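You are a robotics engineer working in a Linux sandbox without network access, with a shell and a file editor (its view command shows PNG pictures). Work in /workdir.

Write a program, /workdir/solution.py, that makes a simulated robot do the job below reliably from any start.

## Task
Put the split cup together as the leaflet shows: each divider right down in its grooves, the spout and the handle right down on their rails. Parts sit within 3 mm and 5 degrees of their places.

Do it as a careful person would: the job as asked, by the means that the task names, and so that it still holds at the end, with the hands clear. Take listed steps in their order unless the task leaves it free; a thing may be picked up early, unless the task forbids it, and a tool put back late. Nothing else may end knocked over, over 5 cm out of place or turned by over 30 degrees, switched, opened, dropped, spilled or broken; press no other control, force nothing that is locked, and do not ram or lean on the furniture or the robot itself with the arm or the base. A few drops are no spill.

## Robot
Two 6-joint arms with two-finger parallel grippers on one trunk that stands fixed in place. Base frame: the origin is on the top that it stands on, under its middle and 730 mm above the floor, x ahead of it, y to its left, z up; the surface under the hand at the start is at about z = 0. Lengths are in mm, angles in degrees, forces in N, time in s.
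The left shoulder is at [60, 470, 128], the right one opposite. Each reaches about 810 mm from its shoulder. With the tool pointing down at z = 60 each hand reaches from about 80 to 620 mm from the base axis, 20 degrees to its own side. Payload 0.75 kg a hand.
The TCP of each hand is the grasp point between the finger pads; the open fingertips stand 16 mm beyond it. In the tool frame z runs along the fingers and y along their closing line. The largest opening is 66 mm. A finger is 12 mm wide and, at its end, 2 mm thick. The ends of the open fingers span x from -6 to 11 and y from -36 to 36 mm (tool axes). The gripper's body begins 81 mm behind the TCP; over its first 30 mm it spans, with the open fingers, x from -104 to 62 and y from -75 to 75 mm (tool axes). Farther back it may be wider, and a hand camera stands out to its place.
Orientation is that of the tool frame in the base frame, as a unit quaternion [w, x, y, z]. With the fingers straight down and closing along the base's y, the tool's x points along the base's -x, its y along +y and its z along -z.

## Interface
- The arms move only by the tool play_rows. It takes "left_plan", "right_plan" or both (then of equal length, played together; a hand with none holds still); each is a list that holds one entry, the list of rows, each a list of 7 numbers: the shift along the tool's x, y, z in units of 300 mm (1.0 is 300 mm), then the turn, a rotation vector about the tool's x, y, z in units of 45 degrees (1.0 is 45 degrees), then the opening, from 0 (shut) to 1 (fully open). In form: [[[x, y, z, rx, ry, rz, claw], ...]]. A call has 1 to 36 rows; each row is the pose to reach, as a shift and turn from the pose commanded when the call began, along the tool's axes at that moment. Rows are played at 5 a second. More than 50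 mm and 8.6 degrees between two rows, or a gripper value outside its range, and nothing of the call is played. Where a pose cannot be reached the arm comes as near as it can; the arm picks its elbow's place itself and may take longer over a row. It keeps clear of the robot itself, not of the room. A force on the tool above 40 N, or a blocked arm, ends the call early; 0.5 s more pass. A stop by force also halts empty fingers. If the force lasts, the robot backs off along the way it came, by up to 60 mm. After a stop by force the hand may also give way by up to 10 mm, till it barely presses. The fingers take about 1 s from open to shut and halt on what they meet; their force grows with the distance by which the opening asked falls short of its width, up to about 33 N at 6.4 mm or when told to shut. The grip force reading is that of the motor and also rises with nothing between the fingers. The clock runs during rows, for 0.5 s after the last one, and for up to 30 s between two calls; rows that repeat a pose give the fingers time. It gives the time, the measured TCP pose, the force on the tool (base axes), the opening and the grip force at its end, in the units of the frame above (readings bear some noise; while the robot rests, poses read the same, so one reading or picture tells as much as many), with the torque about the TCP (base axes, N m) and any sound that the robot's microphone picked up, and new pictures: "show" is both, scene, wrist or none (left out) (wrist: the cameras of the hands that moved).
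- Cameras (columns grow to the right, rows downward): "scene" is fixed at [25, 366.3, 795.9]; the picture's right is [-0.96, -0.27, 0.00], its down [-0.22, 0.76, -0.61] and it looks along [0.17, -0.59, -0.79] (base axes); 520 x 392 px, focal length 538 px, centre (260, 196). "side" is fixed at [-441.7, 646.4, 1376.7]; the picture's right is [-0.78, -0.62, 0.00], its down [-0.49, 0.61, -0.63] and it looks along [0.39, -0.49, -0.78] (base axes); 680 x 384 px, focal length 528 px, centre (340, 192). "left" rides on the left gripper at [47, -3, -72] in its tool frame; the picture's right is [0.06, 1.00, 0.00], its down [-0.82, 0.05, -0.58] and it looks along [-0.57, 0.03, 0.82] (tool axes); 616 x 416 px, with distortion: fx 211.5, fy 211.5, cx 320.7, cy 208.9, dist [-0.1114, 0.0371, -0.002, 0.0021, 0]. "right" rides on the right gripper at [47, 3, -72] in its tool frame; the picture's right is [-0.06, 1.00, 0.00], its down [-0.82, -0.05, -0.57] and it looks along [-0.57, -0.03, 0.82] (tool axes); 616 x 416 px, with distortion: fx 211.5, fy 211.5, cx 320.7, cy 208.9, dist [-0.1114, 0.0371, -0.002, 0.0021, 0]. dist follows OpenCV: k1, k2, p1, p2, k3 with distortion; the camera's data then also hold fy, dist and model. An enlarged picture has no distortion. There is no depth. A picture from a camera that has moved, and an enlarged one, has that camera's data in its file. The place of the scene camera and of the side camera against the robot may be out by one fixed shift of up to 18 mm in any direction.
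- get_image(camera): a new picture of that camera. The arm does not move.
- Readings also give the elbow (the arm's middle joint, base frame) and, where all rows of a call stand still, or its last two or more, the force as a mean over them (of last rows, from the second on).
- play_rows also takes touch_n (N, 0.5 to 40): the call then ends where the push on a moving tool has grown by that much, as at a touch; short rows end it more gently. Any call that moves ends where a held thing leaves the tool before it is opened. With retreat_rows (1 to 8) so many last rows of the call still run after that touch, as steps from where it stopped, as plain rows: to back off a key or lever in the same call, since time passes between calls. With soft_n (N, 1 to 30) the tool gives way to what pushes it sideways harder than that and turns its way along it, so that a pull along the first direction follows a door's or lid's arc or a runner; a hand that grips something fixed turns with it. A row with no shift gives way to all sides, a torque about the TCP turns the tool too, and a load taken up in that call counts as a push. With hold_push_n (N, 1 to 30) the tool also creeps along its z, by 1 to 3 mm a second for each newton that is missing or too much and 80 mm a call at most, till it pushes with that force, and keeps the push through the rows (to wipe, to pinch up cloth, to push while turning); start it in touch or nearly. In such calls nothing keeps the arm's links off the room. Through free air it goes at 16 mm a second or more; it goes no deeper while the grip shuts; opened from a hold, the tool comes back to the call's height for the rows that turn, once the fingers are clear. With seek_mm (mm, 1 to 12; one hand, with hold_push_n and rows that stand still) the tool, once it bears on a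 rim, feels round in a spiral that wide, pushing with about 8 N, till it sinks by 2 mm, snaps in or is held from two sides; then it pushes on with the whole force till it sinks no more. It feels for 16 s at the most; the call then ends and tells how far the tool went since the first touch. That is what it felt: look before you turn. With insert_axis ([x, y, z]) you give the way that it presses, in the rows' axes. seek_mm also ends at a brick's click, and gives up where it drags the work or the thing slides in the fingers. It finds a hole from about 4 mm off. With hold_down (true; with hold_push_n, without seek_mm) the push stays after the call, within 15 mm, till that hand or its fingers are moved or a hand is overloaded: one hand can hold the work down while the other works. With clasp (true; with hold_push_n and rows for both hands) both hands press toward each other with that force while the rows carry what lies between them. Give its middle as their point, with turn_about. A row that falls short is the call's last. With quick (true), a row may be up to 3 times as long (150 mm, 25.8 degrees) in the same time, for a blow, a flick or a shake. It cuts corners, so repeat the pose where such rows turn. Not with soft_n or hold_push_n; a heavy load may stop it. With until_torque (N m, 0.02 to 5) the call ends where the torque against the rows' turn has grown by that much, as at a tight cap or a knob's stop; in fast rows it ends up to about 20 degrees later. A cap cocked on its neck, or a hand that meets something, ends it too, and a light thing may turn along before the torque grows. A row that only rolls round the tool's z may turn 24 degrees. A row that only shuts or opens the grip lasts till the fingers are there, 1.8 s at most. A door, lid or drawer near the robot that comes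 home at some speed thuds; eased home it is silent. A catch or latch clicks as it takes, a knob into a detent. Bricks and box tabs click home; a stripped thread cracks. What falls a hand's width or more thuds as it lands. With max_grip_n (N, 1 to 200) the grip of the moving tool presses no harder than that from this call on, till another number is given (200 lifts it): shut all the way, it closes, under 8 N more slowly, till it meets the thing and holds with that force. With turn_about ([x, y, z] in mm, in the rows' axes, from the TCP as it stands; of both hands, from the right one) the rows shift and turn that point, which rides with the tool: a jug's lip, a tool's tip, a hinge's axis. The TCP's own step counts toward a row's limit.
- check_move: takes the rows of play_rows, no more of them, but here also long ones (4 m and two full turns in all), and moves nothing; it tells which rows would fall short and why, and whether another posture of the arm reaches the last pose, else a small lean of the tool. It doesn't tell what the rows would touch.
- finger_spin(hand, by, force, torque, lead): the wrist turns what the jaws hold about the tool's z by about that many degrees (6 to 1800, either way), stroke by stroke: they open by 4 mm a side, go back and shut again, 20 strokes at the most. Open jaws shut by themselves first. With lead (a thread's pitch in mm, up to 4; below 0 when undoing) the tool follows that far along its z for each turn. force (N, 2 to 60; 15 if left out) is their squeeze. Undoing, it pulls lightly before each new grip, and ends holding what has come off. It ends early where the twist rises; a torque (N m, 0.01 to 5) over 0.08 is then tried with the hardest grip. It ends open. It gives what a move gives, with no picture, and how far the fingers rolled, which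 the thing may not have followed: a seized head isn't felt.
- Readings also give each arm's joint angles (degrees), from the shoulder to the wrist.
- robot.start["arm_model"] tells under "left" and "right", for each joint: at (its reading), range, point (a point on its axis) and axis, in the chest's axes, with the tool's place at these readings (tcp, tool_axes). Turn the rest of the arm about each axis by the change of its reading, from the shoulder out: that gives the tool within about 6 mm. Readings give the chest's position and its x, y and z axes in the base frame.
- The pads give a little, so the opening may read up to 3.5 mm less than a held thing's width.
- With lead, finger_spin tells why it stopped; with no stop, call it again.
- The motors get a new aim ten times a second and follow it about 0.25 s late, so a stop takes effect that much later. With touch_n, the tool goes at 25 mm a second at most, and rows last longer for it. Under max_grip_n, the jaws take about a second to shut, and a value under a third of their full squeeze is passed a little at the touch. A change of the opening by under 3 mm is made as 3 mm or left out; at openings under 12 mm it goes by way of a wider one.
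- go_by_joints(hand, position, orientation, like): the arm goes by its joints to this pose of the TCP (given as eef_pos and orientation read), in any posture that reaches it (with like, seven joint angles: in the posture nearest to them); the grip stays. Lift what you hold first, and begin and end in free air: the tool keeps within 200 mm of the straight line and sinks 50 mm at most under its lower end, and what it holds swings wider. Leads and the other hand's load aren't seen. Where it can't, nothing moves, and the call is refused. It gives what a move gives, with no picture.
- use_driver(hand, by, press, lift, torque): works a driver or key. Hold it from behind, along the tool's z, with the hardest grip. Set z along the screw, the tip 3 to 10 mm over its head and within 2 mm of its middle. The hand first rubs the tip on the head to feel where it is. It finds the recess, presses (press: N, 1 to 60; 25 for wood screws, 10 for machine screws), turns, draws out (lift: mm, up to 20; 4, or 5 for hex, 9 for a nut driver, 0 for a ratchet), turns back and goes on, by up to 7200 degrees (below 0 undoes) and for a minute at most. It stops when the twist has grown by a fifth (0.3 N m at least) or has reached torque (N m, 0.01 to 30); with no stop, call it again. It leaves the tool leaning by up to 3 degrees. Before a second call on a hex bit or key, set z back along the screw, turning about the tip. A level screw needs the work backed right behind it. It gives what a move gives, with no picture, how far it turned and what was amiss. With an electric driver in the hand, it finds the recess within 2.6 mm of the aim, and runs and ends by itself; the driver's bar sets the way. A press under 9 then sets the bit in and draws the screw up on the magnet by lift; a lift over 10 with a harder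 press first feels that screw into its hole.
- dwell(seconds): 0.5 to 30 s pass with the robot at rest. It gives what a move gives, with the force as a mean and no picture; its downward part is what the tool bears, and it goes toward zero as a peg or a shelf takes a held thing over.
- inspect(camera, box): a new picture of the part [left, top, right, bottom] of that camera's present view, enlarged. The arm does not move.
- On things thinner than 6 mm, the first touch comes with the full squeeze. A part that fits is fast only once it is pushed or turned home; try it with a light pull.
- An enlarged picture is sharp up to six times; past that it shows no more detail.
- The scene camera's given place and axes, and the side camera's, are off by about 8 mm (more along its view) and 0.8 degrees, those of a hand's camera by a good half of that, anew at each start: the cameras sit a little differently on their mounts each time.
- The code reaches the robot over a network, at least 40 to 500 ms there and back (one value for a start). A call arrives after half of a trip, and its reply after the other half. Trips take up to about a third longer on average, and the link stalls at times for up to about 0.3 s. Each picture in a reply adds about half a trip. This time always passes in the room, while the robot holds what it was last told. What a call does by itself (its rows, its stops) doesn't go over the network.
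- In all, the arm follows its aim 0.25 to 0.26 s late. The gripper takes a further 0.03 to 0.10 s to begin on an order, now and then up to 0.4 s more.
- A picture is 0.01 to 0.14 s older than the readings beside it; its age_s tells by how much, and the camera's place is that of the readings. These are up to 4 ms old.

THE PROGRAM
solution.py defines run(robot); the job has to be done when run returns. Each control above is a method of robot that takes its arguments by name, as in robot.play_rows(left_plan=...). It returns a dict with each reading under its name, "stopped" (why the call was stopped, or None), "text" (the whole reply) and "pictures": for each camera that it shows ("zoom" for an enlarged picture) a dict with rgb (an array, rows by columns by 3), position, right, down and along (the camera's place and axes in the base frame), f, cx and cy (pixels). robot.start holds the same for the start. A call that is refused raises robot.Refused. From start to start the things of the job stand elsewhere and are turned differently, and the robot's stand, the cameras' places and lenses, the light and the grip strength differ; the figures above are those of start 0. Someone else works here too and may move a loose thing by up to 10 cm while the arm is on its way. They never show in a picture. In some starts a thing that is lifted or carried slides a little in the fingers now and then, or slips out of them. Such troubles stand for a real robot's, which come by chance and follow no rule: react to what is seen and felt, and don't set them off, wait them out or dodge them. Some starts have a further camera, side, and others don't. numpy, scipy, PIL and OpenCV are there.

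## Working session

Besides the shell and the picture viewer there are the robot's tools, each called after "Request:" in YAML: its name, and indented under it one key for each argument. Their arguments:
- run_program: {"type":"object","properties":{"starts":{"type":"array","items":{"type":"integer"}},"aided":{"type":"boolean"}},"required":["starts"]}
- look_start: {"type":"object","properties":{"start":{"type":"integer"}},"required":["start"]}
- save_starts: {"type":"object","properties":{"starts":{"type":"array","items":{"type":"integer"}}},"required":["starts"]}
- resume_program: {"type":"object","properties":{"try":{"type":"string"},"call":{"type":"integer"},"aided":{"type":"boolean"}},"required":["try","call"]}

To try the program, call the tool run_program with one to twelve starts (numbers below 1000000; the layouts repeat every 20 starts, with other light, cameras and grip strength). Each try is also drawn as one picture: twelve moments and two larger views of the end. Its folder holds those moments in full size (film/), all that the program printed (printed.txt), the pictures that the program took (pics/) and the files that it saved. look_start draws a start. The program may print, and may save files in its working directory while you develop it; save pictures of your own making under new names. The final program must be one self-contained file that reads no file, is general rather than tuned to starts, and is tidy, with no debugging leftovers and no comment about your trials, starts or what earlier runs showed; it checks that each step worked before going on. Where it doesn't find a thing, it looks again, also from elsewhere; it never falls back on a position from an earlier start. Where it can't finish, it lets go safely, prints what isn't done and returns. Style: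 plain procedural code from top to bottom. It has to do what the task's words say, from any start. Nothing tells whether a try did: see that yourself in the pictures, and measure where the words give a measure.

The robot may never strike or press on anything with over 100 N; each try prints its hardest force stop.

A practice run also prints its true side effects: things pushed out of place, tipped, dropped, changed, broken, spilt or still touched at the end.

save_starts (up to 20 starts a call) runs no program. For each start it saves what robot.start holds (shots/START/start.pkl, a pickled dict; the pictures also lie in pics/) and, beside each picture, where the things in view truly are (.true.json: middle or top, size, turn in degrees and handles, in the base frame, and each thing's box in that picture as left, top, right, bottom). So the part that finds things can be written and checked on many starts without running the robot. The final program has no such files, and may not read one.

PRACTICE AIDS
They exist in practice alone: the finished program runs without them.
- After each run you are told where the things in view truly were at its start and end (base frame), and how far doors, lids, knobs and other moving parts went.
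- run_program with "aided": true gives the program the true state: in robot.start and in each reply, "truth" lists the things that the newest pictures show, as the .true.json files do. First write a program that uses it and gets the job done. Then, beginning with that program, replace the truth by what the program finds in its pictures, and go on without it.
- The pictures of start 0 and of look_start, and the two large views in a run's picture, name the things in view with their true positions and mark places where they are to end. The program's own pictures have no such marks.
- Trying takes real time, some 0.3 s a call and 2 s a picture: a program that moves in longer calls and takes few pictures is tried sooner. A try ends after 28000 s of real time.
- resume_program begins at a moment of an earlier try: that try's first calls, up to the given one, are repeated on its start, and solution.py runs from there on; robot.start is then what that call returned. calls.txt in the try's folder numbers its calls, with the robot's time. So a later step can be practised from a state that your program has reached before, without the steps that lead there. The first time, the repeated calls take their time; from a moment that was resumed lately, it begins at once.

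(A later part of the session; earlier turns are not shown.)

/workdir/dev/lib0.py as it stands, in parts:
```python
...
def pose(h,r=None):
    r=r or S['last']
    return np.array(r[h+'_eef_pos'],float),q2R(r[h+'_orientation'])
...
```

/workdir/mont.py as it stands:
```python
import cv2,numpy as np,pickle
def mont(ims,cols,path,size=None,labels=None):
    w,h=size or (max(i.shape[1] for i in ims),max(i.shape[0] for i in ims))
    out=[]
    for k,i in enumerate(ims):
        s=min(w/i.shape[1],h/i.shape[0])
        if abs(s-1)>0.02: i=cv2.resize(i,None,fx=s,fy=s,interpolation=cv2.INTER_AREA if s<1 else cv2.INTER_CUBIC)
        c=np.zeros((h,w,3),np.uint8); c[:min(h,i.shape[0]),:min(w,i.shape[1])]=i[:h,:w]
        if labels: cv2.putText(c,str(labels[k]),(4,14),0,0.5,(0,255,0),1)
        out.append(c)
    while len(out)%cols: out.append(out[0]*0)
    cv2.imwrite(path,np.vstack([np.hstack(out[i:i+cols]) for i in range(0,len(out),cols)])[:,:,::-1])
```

View /workdir/v/a.png

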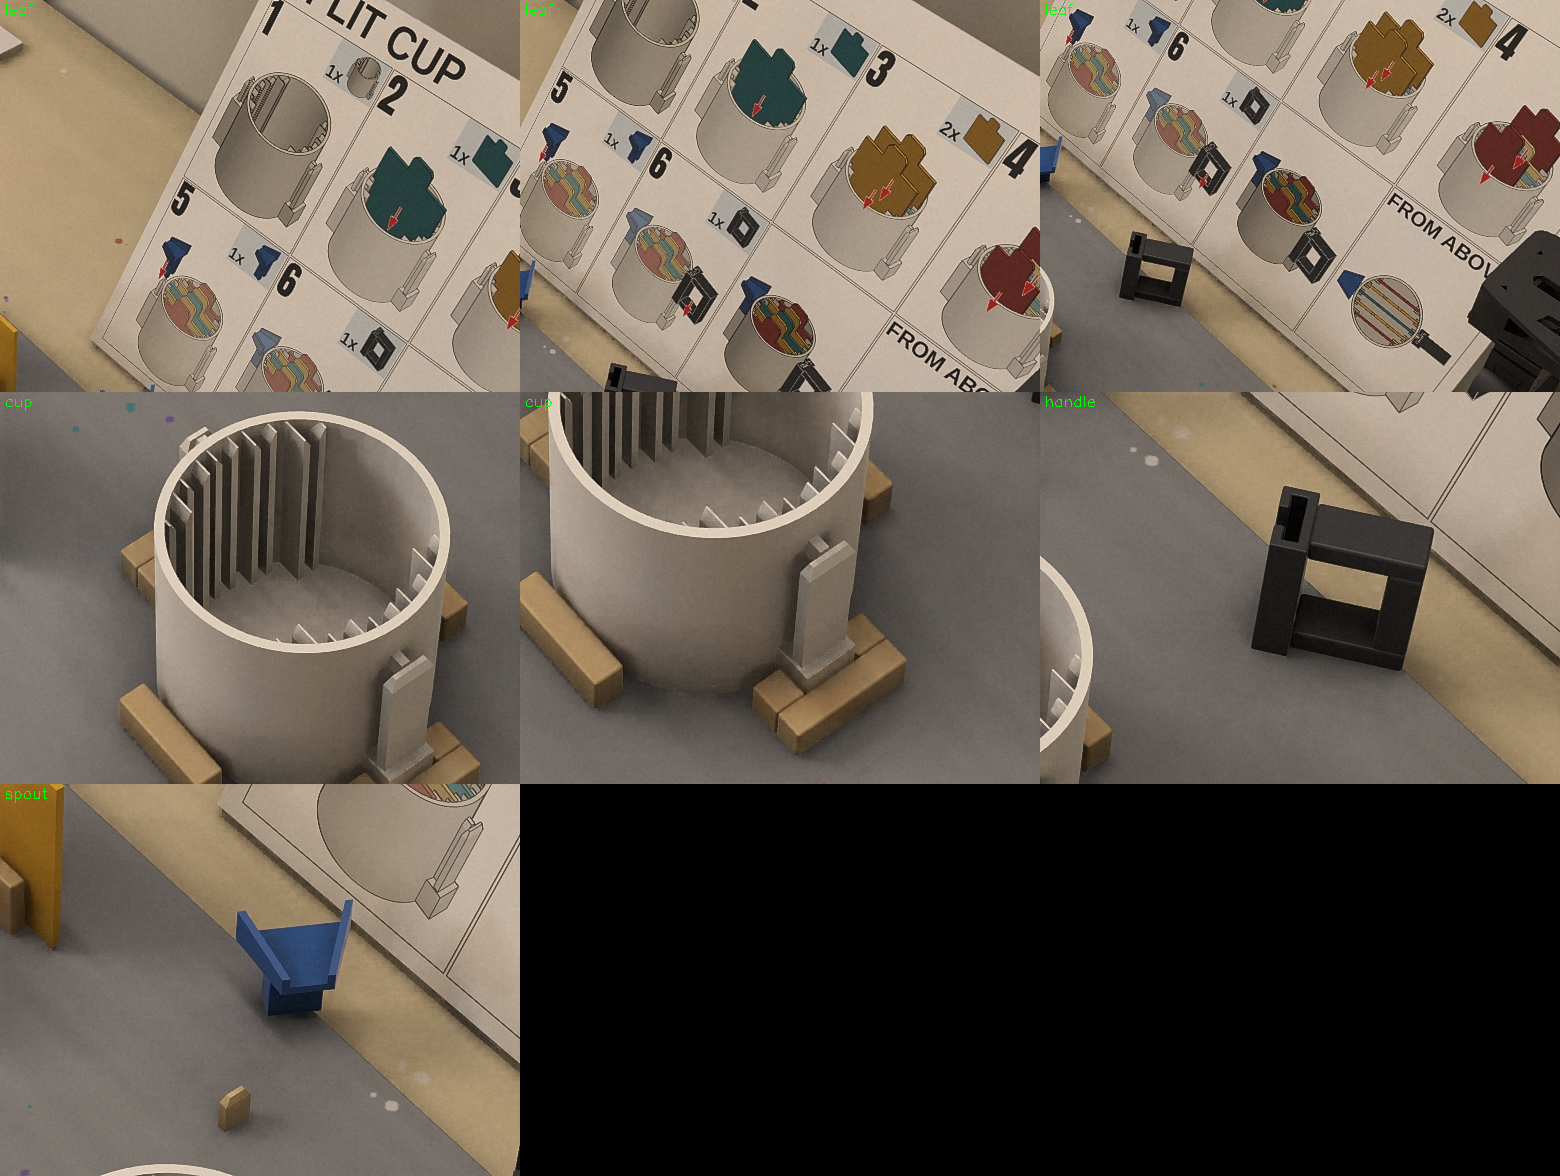

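View /workdir/v/b.png

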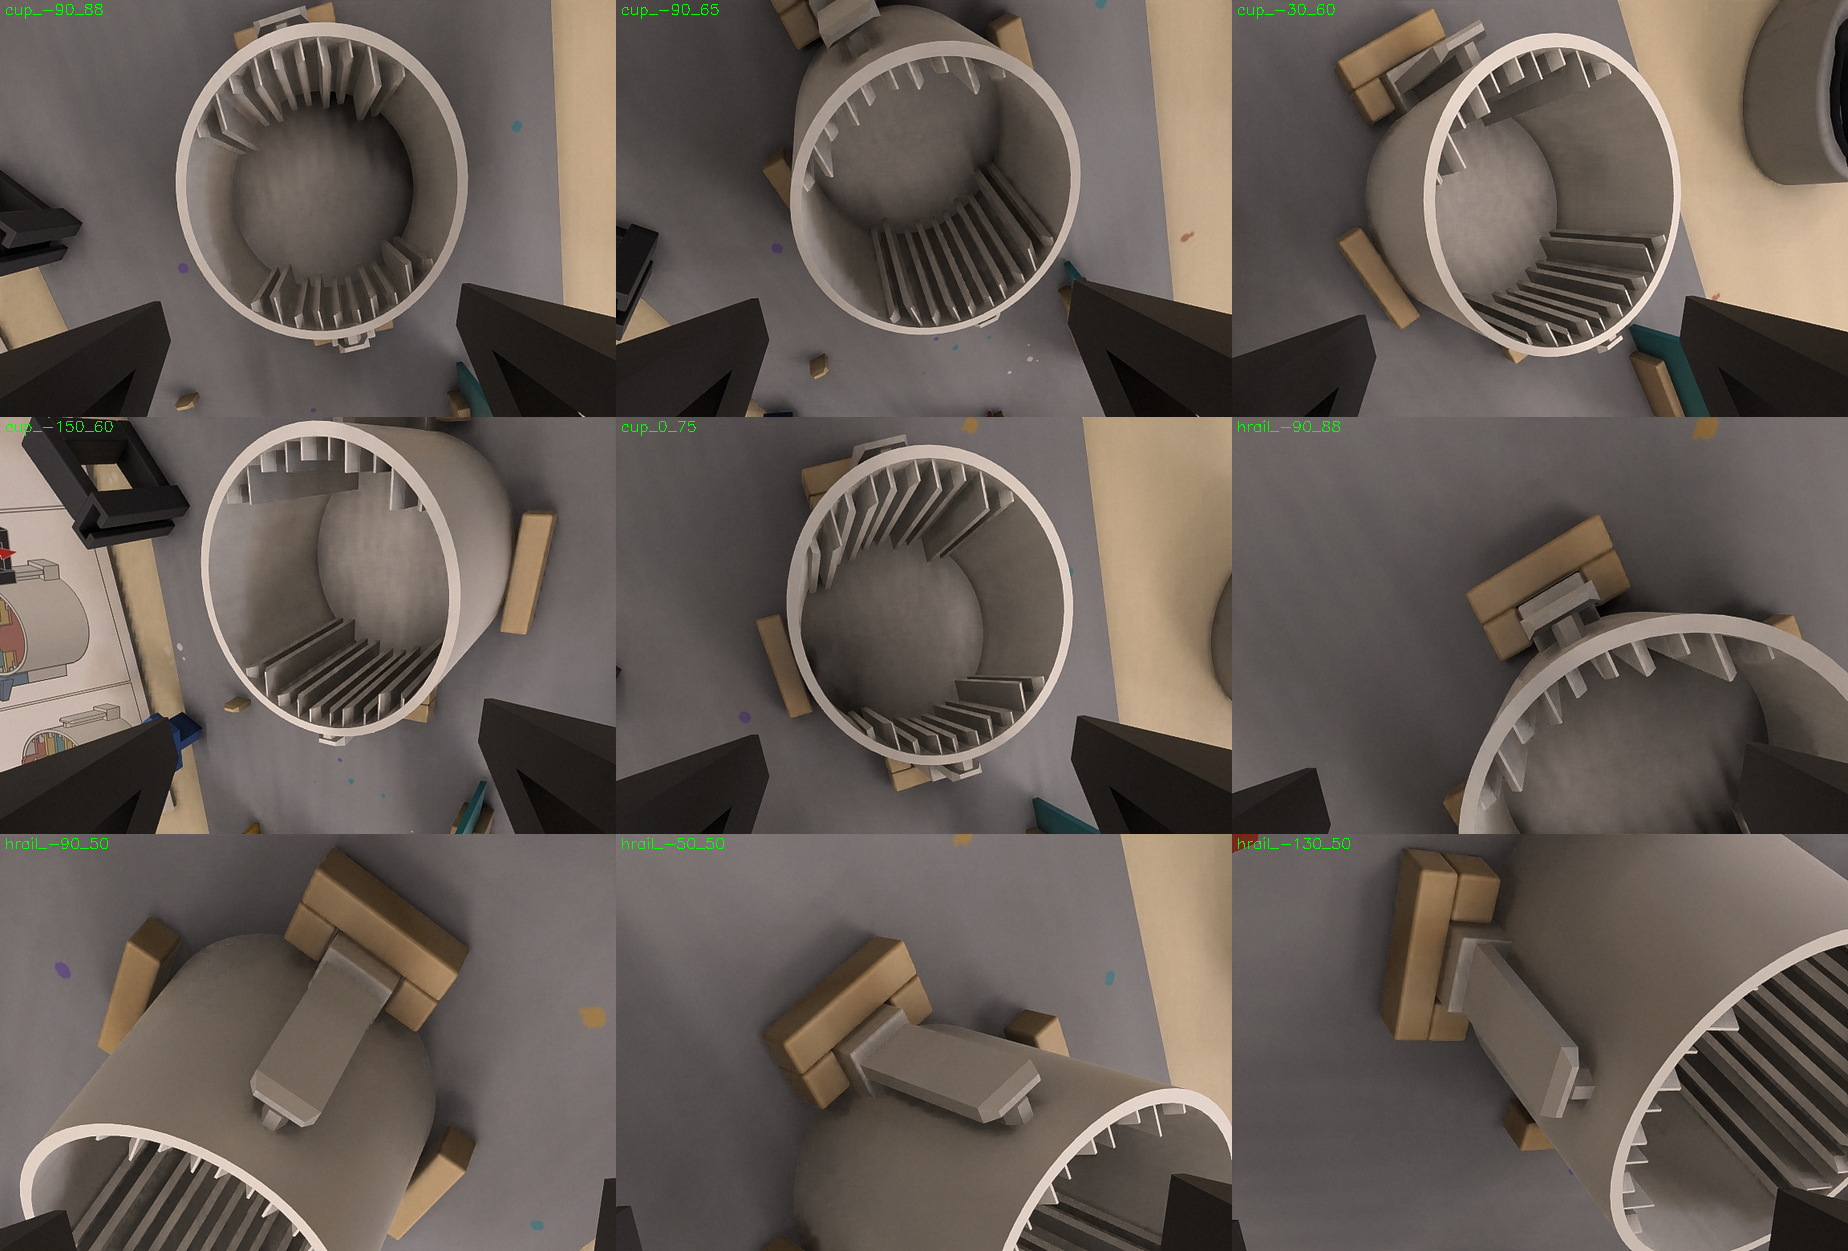

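```bash
cd /workdir; python3 -c "
from mont import *
L=pickle.load(open('runs/003_start3/log.pkl','rb'))
k=[16,17,18,19,20,21,22,23,33]
mont([L[i][1]['rgb'] for i in k],3,'v/a.png',labels=[L[i][0] for i in k],size=(560,380))
k=[25,26,27,28,29,30,31,32]
mont([L[i][1]['rgb'] for i in k],3,'v/b.png',labels=[L[i][0] for i in k],size=(560,380))
"
```

```text
(no output)
```

View /workdir/v/a.png

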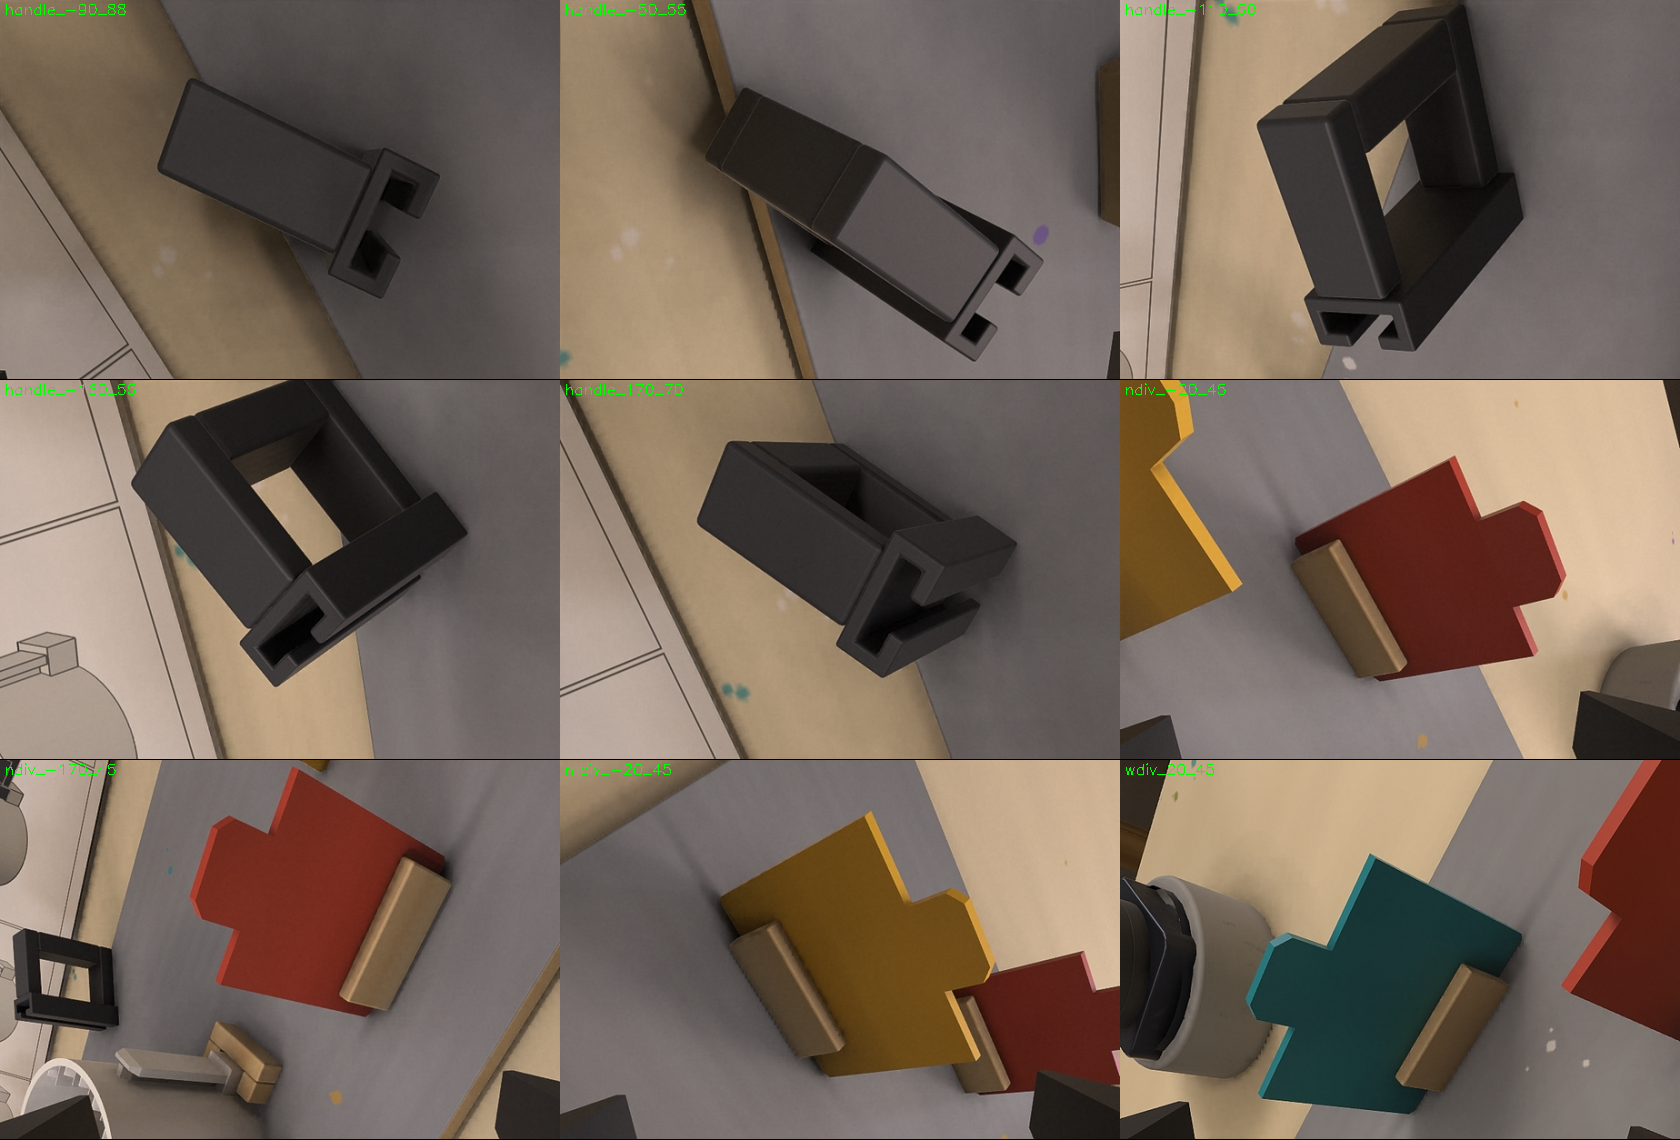

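View /workdir/v/b.png

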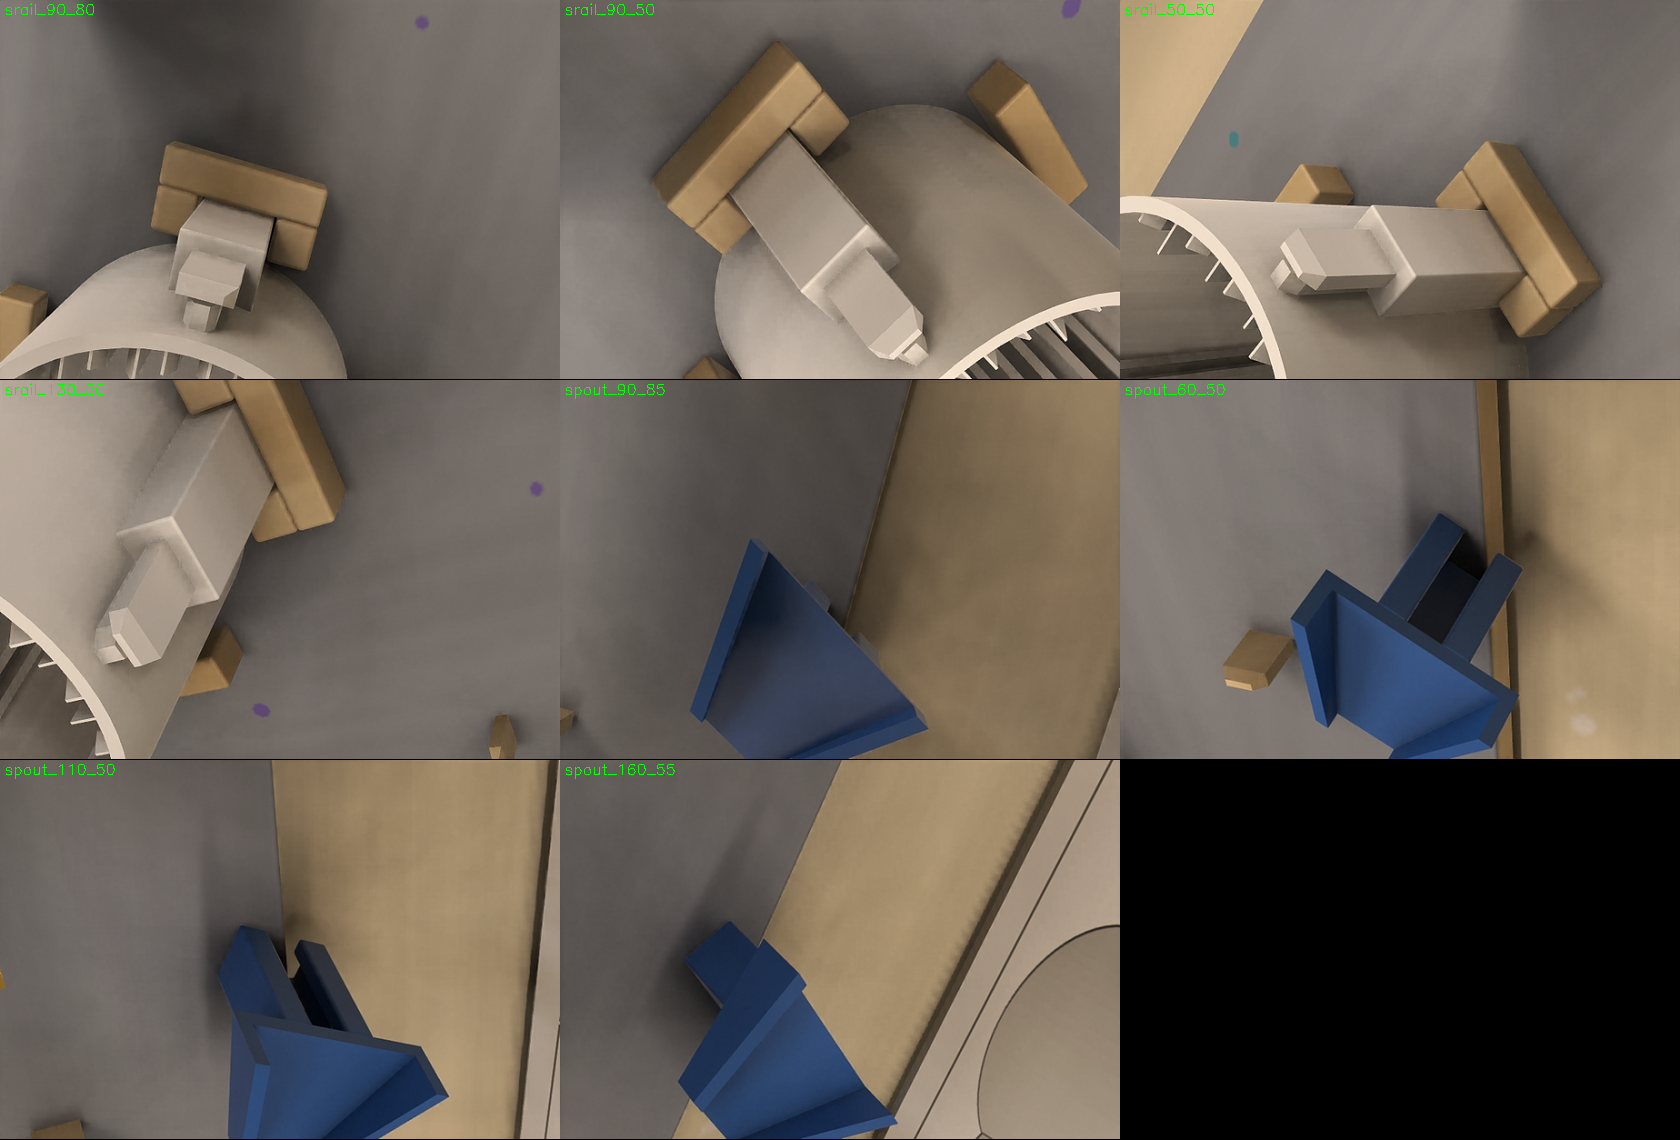

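```bash
cd /workdir
cat > dev/vis0.py <<'E'
import numpy as np, cv2, pickle
from scipy.spatial import ConvexHull
from scipy.spatial.transform import Rotation as Rot
np.set_printoptions(precision=2, suppress=True, linewidth=200)
def hull_topology(V):
    h=ConvexHull(V); edges=[]
    for i,nb in enumerate(h.neighbors):
        for k,j in enumerate(nb):
            if j>i and h.equations[i,:3]@h.equations[j,:3]<0.995:
                a,b=np.delete(h.simplices[i],k); edges.append((a,b,h.equations[i,:3],h.equations[j,:3]))
    return np.unique(h.equations.round(4),axis=0),edges
def pack(planes):
    K=max(len(p) for p in planes)
    return np.array([np.vstack([p]+[p[:1]]*(K-len(p))) for p in planes])
def inside(A,P,eps=0): return ((P@A[...,:3].reshape(-1,3).T+A[...,3].ravel()).reshape(len(P),*A.shape[:2]).max(2)<-eps).any(1)
def build(solids,rings=(),step=2.0,wall=None):
    V=np.vstack(solids); off=np.cumsum([0]+[len(s) for s in solids]); planes=[]; rows=[]
    for s,o in zip(solids,off):
        pl,ed=hull_topology(np.array(s,float)); planes.append(pl)
        for a,b,n1,n2 in ed:
            L=np.linalg.norm(V[o+a]-V[o+b]); n=max(1,int(round(L/(step if L<30 else step*2))))
            if L<1.2: continue
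            for t in (np.arange(n)+.5)/n: rows.append((o+a,o+b,t,*n1,*n2))
    r=np.array(rows); a,b,t=r[:,0].astype(int),r[:,1].astype(int),r[:,2:3]; N1,N2=r[:,3:6],r[:,6:9]
    A=pack(planes); P=V[a]*(1-t)+V[b]*t
    keep=~(inside(A,P+0.15*N1-0.05*(N2-N1*(N1*N2).sum(1,keepdims=True)))|inside(A,P+0.15*N2-0.05*(N1-N2*(N1*N2).sum(1,keepdims=True))))
    if wall: 
        rr=np.hypot(P[:,0],P[:,1]); keep&=~((rr>wall[0]-.3)&(rr<wall[1]+.3))
    m=dict(A=A,a=a[keep],b=b[keep],t=t[keep],N1=N1[keep],N2=N2[keep],wall=wall)
    ang=np.radians(np.arange(0,360,3)); m['ang']=ang; m['nr']=len(rings)
    m['P'],m['T']=points(m,solids,rings)
    for R,z,sg in rings:
        m['N1']=np.vstack([m['N1'],np.tile([0,0,1.],(len(ang),1))]); m['N2']=np.vstack([m['N2'],sg*np.c_[np.cos(ang),np.sin(ang),0*ang]])
    return m
def points(m,solids,rings=()):
    V=np.vstack(solids); P=V[m['a']]*(1-m['t'])+V[m['b']]*m['t']; T=V[m['b']]-V[m['a']]; T/=np.linalg.norm(T,axis=1,keepdims=True); g=m['ang']
    for R,z,sg in rings:
        P=np.vstack([P,np.c_[R*np.cos(g),R*np.sin(g),z+0*g]]); T=np.vstack([T,np.c_[-np.sin(g),np.cos(g),0*g]])
    return P,T
def hidden(m,C,P,margin=0.5):
    D=P-C; L=np.linalg.norm(D,axis=1); A=m['A']
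    num=A[...,:3]@C+A[...,3]+0.02; den=(D@A[...,:3].reshape(-1,3).T).reshape(len(P),*num.shape)
    den=np.where(abs(den)<1e-9,1e-9,den); t=-num/den
    t0=np.where(den<0,t,0).max(2); t1=np.where(den>0,t,1).min(2)
    hid=((t0<t1)&(t0<(1-margin/L)[:,None])).any(1)
    if m['wall']:
        for R in(m['wall'][0]+.2,m['wall'][1]-.2):
            a=(D[:,:2]**2).sum(1); b=D[:,:2]@C[:2]; q=b*b-a*(C[:2]@C[:2]-R*R)
            for s in(-1,1):
                t=(-b+s*np.sqrt(np.maximum(q,0)))/a; z=C[2]+t*D[:,2]
                hid|=(q>0)&(t>0)&(t<1-margin/L)&(z<79.9)&(z>0)
    return hid
def visible(m,C):
    D=C-m['P']; D/=np.linalg.norm(D,axis=1,keepdims=True)
    i=np.nonzero(np.maximum((D*m['N1']).sum(1),(D*m['N2']).sum(1))>0.02)[0]
    return i[~hidden(m,C,m['P'][i])]
def camT(z):
    T=np.eye(4); T[:3,:3]=Rot.from_matrix(np.c_[z['right'],z['down'],z['along']]).as_matrix(); T[:3,3]=z['position']; return T
def expT(x,c=np.zeros(3)):
    T=np.eye(4); T[:3,:3]=Rot.from_rotvec(x[3:]).as_matrix(); T[:3,3]=x[:3]+c-T[:3,:3]@c; return T
def app(T,P): return P@T[:3,:3].T+T[:3,3]
def pix(z,Q): return Q[:,:2]/Q[:,2:]*z['f']+[z['cx']-.5,z['cy']-.5]
def pixn(z,M,P,T):
    Q=app(M,P); p=pix(z,Q); d=pix(z,Q+0.1*T@M[:3,:3].T)-p; L=np.linalg.norm(d,axis=1,keepdims=True)+1e-9
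    return p,np.c_[-d[:,1],d[:,0]]/L,Q
def prep(z):
    if 'I' not in z: z['I']=cv2.GaussianBlur(np.log(z['rgb'].astype(np.float32)+20),(0,0),0.8)
    return z['I']
def search(z,p,n,L,thr=0.012):
    I=prep(z); s=np.arange(-L-2,L+3,dtype=np.float32); t=np.c_[n[:,1],-n[:,0]]; prof=0
    for k in(-2,0,2):
        q=(p[:,None]+s[None,:,None]*n[:,None]+k*t[:,None]).astype(np.float32)
        prof=prof+cv2.remap(I,q[...,0],q[...,1],cv2.INTER_LINEAR,borderMode=cv2.BORDER_REPLICATE)/3
    g=np.sqrt((((prof[:,2:]-prof[:,:-2])/2)**2).mean(2)); a,b,c=g[:,:-2],g[:,1:-1],g[:,2:]
    peak=(b>=a)&(b>c)&(b>thr); d=s[2:-2]+0.5*(a-c)/np.minimum(a-2*b+c,-1e-9)*peak
    sc=peak*np.minimum(b,0.1)**.7*np.exp(-.5*(d/(0.6*L))**2); k=sc.argmax(1); i=np.arange(len(p))
    return d[i,k],np.minimum(b[i,k]/0.05,1)*peak[i,k]
def draw(z,m,M,up=2,idx=None,im=None,col=(0,255,0)):
    if im is None: im=cv2.resize(z['rgb'],None,fx=up,fy=up,interpolation=cv2.INTER_CUBIC)
    i=visible(m,np.linalg.inv(M)[:3,3]) if idx is None else idx
    p=pix(z,app(M,m['P'][i]))
    for x,y in (p+.5)*up-.5:
        if abs(x)<1e4 and abs(y)<1e4: cv2.circle(im,(int(x*16),int(y*16)),14,col,-1,cv2.LINE_AA,4)
    return im
def chamfer_maps(z,sig=3):
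    I=prep(z); gx=cv2.Sobel(I,-1,1,0)/8; gy=cv2.Sobel(I,-1,0,1)/8
    xx,yy,xy=[(v).mean(2) for v in(gx*gx,gy*gy,gx*gy)]; mag=np.sqrt(xx+yy); th=.5*np.arctan2(2*xy,xx-yy)
    e=np.clip(mag/0.05,0,1); out=[]
    for k in range(12):
        w=e*np.exp(4*(np.cos(2*(th-k*np.pi/12))-1)).astype(np.float32)
        out.append(cv2.GaussianBlur(cv2.dilate(w.astype(np.float32),np.ones((3,3))),(0,0),sig))
    out=np.array(out); return out-out.mean(0)
def coarse(z,m,M,rng=100,scales=(.92,.96,1,1.04,1.08),rolls=(-6,-3,0,3,6)):
    D=np.pad(chamfer_maps(z),((0,0),(2*rng,2*rng),(2*rng,2*rng))); i=visible(m,np.linalg.inv(M)[:3,3]); best=(-1e9,)
    c=app(M,m['P'][i]).mean(0); u=c/np.linalg.norm(c)
    for s in scales:
        for r in rolls:
            M1=expT(np.r_[c*(s-1),u*np.radians(r)],c)@M; p,n,Q=pixn(z,M1,m['P'][i],m['T'][i]); k=np.round(np.arctan2(n[:,1],n[:,0])*12/np.pi).astype(int)%12
            acc=0
            for (x,y),kk in zip(np.round(p).astype(int)+rng,k):
                if 0<=x<D.shape[2]-2*rng and 0<=y<D.shape[1]-2*rng: acc=acc+D[kk,y:y+2*rng:2,x:x+2*rng:2]
            y,x=np.unravel_index(acc.argmax(),acc.shape)
            if acc.max()>best[0]: best=(acc.max(),M1,2*x-rng,2*y-rng)
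    _,M1,dx,dy=best; c=app(M1,m['P'][i]).mean(0); c2=c+np.array([dx,dy,0])*c[2]/z['f']
    w=np.cross(c,c2)/np.linalg.norm(c)/np.linalg.norm(c2)
    return expT(np.r_[0,0,0,w])@M1
def bundle(make,par,free,views,sched=(12,8,8,5,5,4,3,3,3),verbose=True):
    """views: list of [z,M]"""
    par=dict(par); M0=[v[1].copy() for v in views]
    for L in sched:
        m=build(*make(par)); dP=[]
        for k in free:
            q=dict(par); q[k]+=0.01; dP.append((points(m,*make(q)[:2])[0]-m['P'])/0.01)
        nv=len(views); H=np.zeros((6*nv+len(free),)*2); g=np.zeros(len(H)); st=[]
        for v,(z,M) in enumerate(views):
            i=visible(m,np.linalg.inv(M)[:3,3]); p,n,Q=pixn(z,M,m['P'][i],m['T'][i]); h,w=z['rgb'].shape[:2]
            ok=(p>4).all(1)&(p<[w-5,h-5]).all(1); i,p,n,Q=i[ok],p[ok],n[ok],Q[ok]
            d,wt=search(z,p,n,L); G=z['f']/Q[:,2:]*np.c_[n,-(n*Q[:,:2]).sum(1)/Q[:,2]]
            J=np.zeros((len(i),len(H))); J[:,6*v:6*v+6]=np.c_[G,np.cross(Q,G)]
            for k,dp in enumerate(dP): J[:,6*nv+k]=((dp[i]@M[:3,:3].T)*G).sum(1)
            wt=wt/(1+(d/(L/4))**2); H+=J.T@(J*wt[:,None]); g+=J.T@(wt*d); st.append(round(float(((abs(d)<1)*(wt>0)).mean()),2))
        H+=np.diag([.3,.3,.3,3e3,3e3,3e3]*nv+[5]*len(free)); x=np.linalg.solve(H,g)
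        for v in range(nv): views[v][1]=expT(x[6*v:6*v+6])@views[v][1]
        for k,n in enumerate(free): par[n]+=x[6*nv+k]
    if verbose:
        sd=np.sqrt(np.diag(np.linalg.inv(H)))[6*nv:]; print(st); print(' '.join(f'{k}={par[k]:.2f}({s:.2f})' for k,s in zip(free,sd)))
    return par
def box(x0,x1,y0,y1,z0,z1): return [[x,y,z] for x in(x0,x1) for y in(y0,y1) for z in(z0,z1)]
def rect(x0,x1,y0,y1,z): return [[x,y,z] for x in(x0,x1) for y in(y0,y1)]
def objT(c,yaw):
    T=np.eye(4); T[:3,:3]=Rot.from_euler('z',yaw,degrees=True).as_matrix(); T[:3,3]=c; return T
E
cat > dev/fitcup.py <<'E'
exec(open('dev/vis0.py').read())
from mont import mont
L=pickle.load(open('runs/003_start3/log.pkl','rb'))
def make0(p):
    return [box(-1,1,-1,1,0,1)],[(44,80,1),(p['ri'],80,-1),(p['ri'],3,-1),(44,0,1)],2.0,(41,44)
par=dict(ri=41.)
views=[]
m=build(*make0(par))
for k in (7,8,9,10,11):
    z=L[k][1]; M=np.linalg.inv(camT(z))@objT([220,-50,11],0); views.append([z,coarse(z,m,M)])
par=bundle(make0,par,['ri'],views)
out=[]
for z,M in views[:1]+views[4:]:
    g=np.arange(-60,60,.125); X,Y=np.meshgrid(g,-g); p=pix(z,app(M,np.c_[X.ravel(),Y.ravel(),X.ravel()*0+80])).astype(np.float32).reshape(*X.shape,2)
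    im=cv2.remap(z['rgb'],p[...,0],p[...,1],cv2.INTER_CUBIC)
    for t in range(-50,51,10):
        for u in range(-50,51,10): cv2.drawMarker(im,((t+60)*8,(60-u)*8),(0,255,0),0,5)
    out.append(im[20:-20,100:-100]); print(np.linalg.inv(M)[:3,3]+[220,-50,11],z['position'],Rot.from_matrix(np.linalg.inv(M)[:3,:3]@camT(z)[:3,:3].T).as_rotvec(degrees=True))
mont(out,2,'v/a.png')
E
PYTHONPATH=. python3 dev/fitcup.py
```

```text
Traceback (most recent call last):
  File "/workdir/dev/fitcup.py", line 1, in <module>
    exec(open('dev/vis0.py').read())
    ~~~~^^^^^^^^^^^^^^^^^^^^^^^^^^^^
  File "<string>", line 1, in <module>
ModuleNotFoundError: No module named 'cv2'
```

View /workdir/v/a.png

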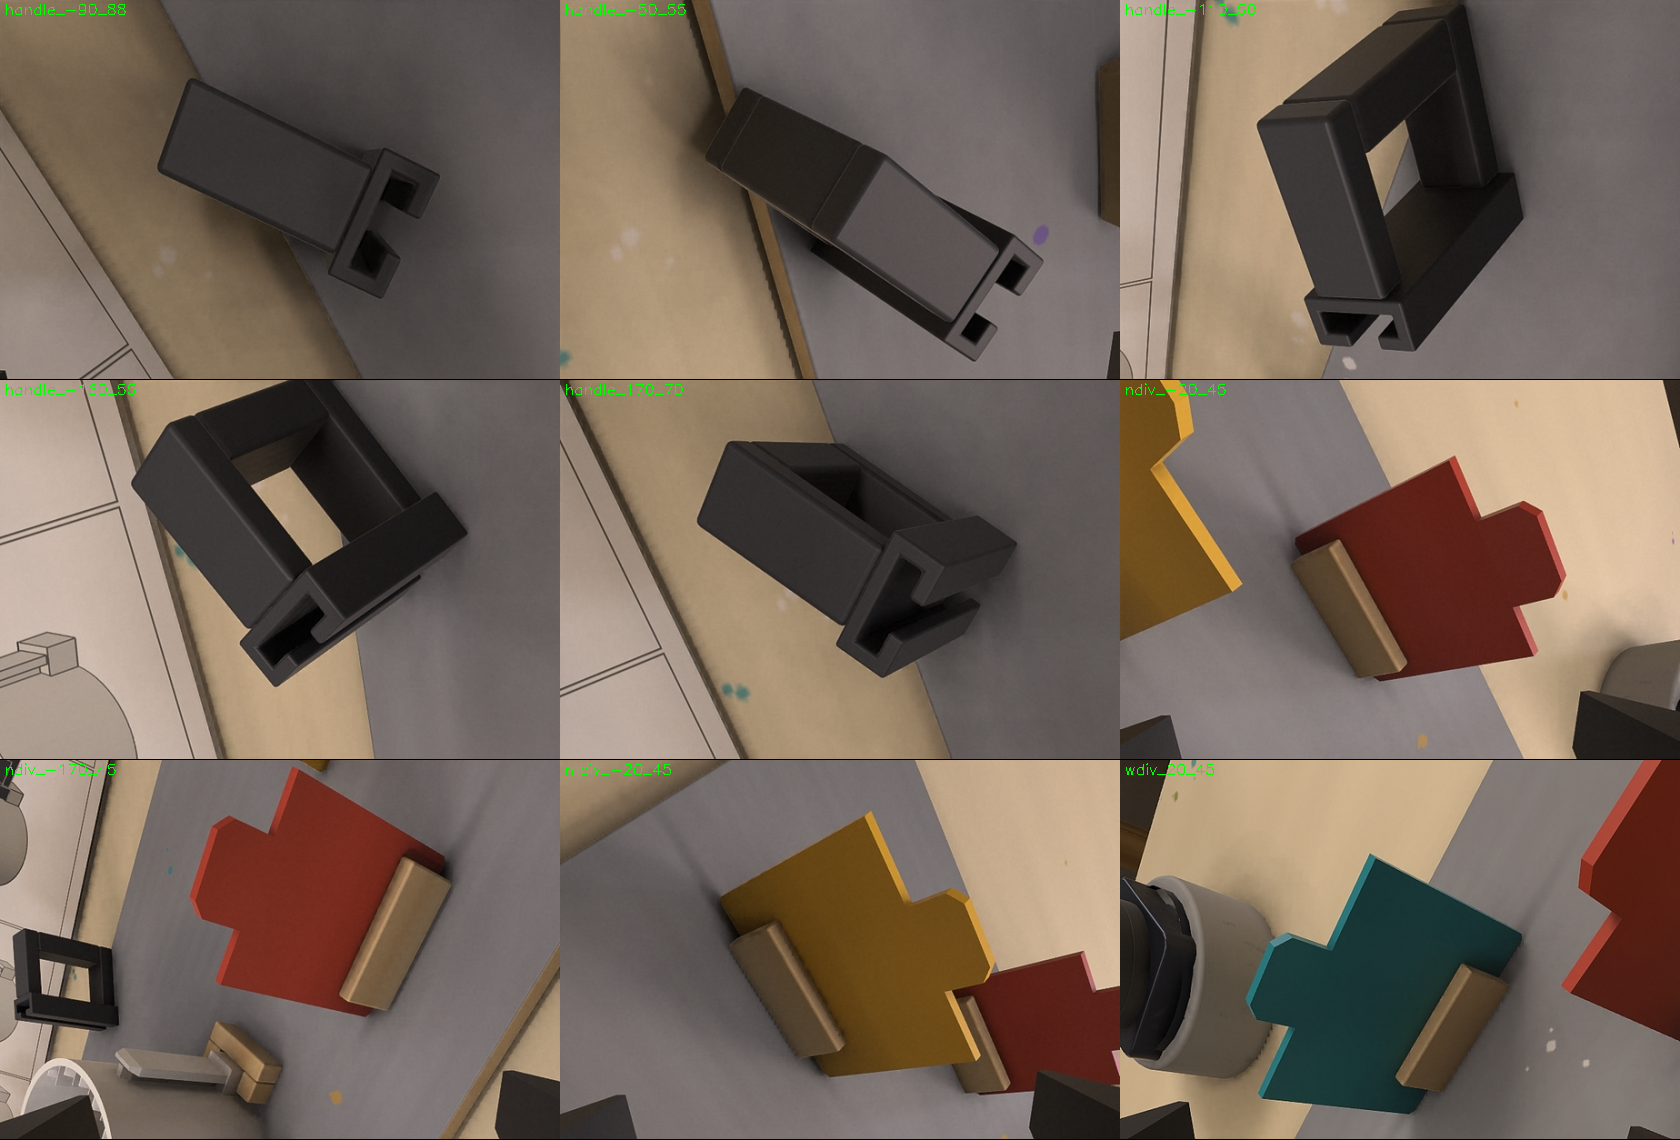

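```bash
cd /workdir; echo $PYTHONPATH; cp mont.py dev/; time python3 dev/fitcup.py
```

```text
  File "/workdir/dev/fitcup.py", line 8, in <module>
    m=build(*make0(par))
  File "<string>", line 31, in build
  File "<string>", line 36, in points
numpy._core._exceptions._UFuncOutputCastingError: Cannot cast ufunc 'divide' output from dtype('float64') to dtype('int64') with casting rule 'same_kind'

real	0m0.543s
user	0m0.485s
sys	0m0.133s
```

```bash
cd /workdir; rm dev/mont.py; sed -i 's/V=np.vstack(solids);/V=np.vstack(solids).astype(float);/' dev/vis0.py; time python3 dev/fitcup.py
```

```text
[0.89, 0.62, 0.88, 0.85, 0.82]
ri=40.90(0.02)
[216.97 -52.48 242.72] [216.  -56.  236.6] [-0.61 -1.45 -5.99]
[261.86 -47.97 245.21] [260.4 -49.8 240.9] [ 0.45 -1.37  2.4 ]
real	0m1.278s
user	0m1.363s
sys	0m0.229s
```

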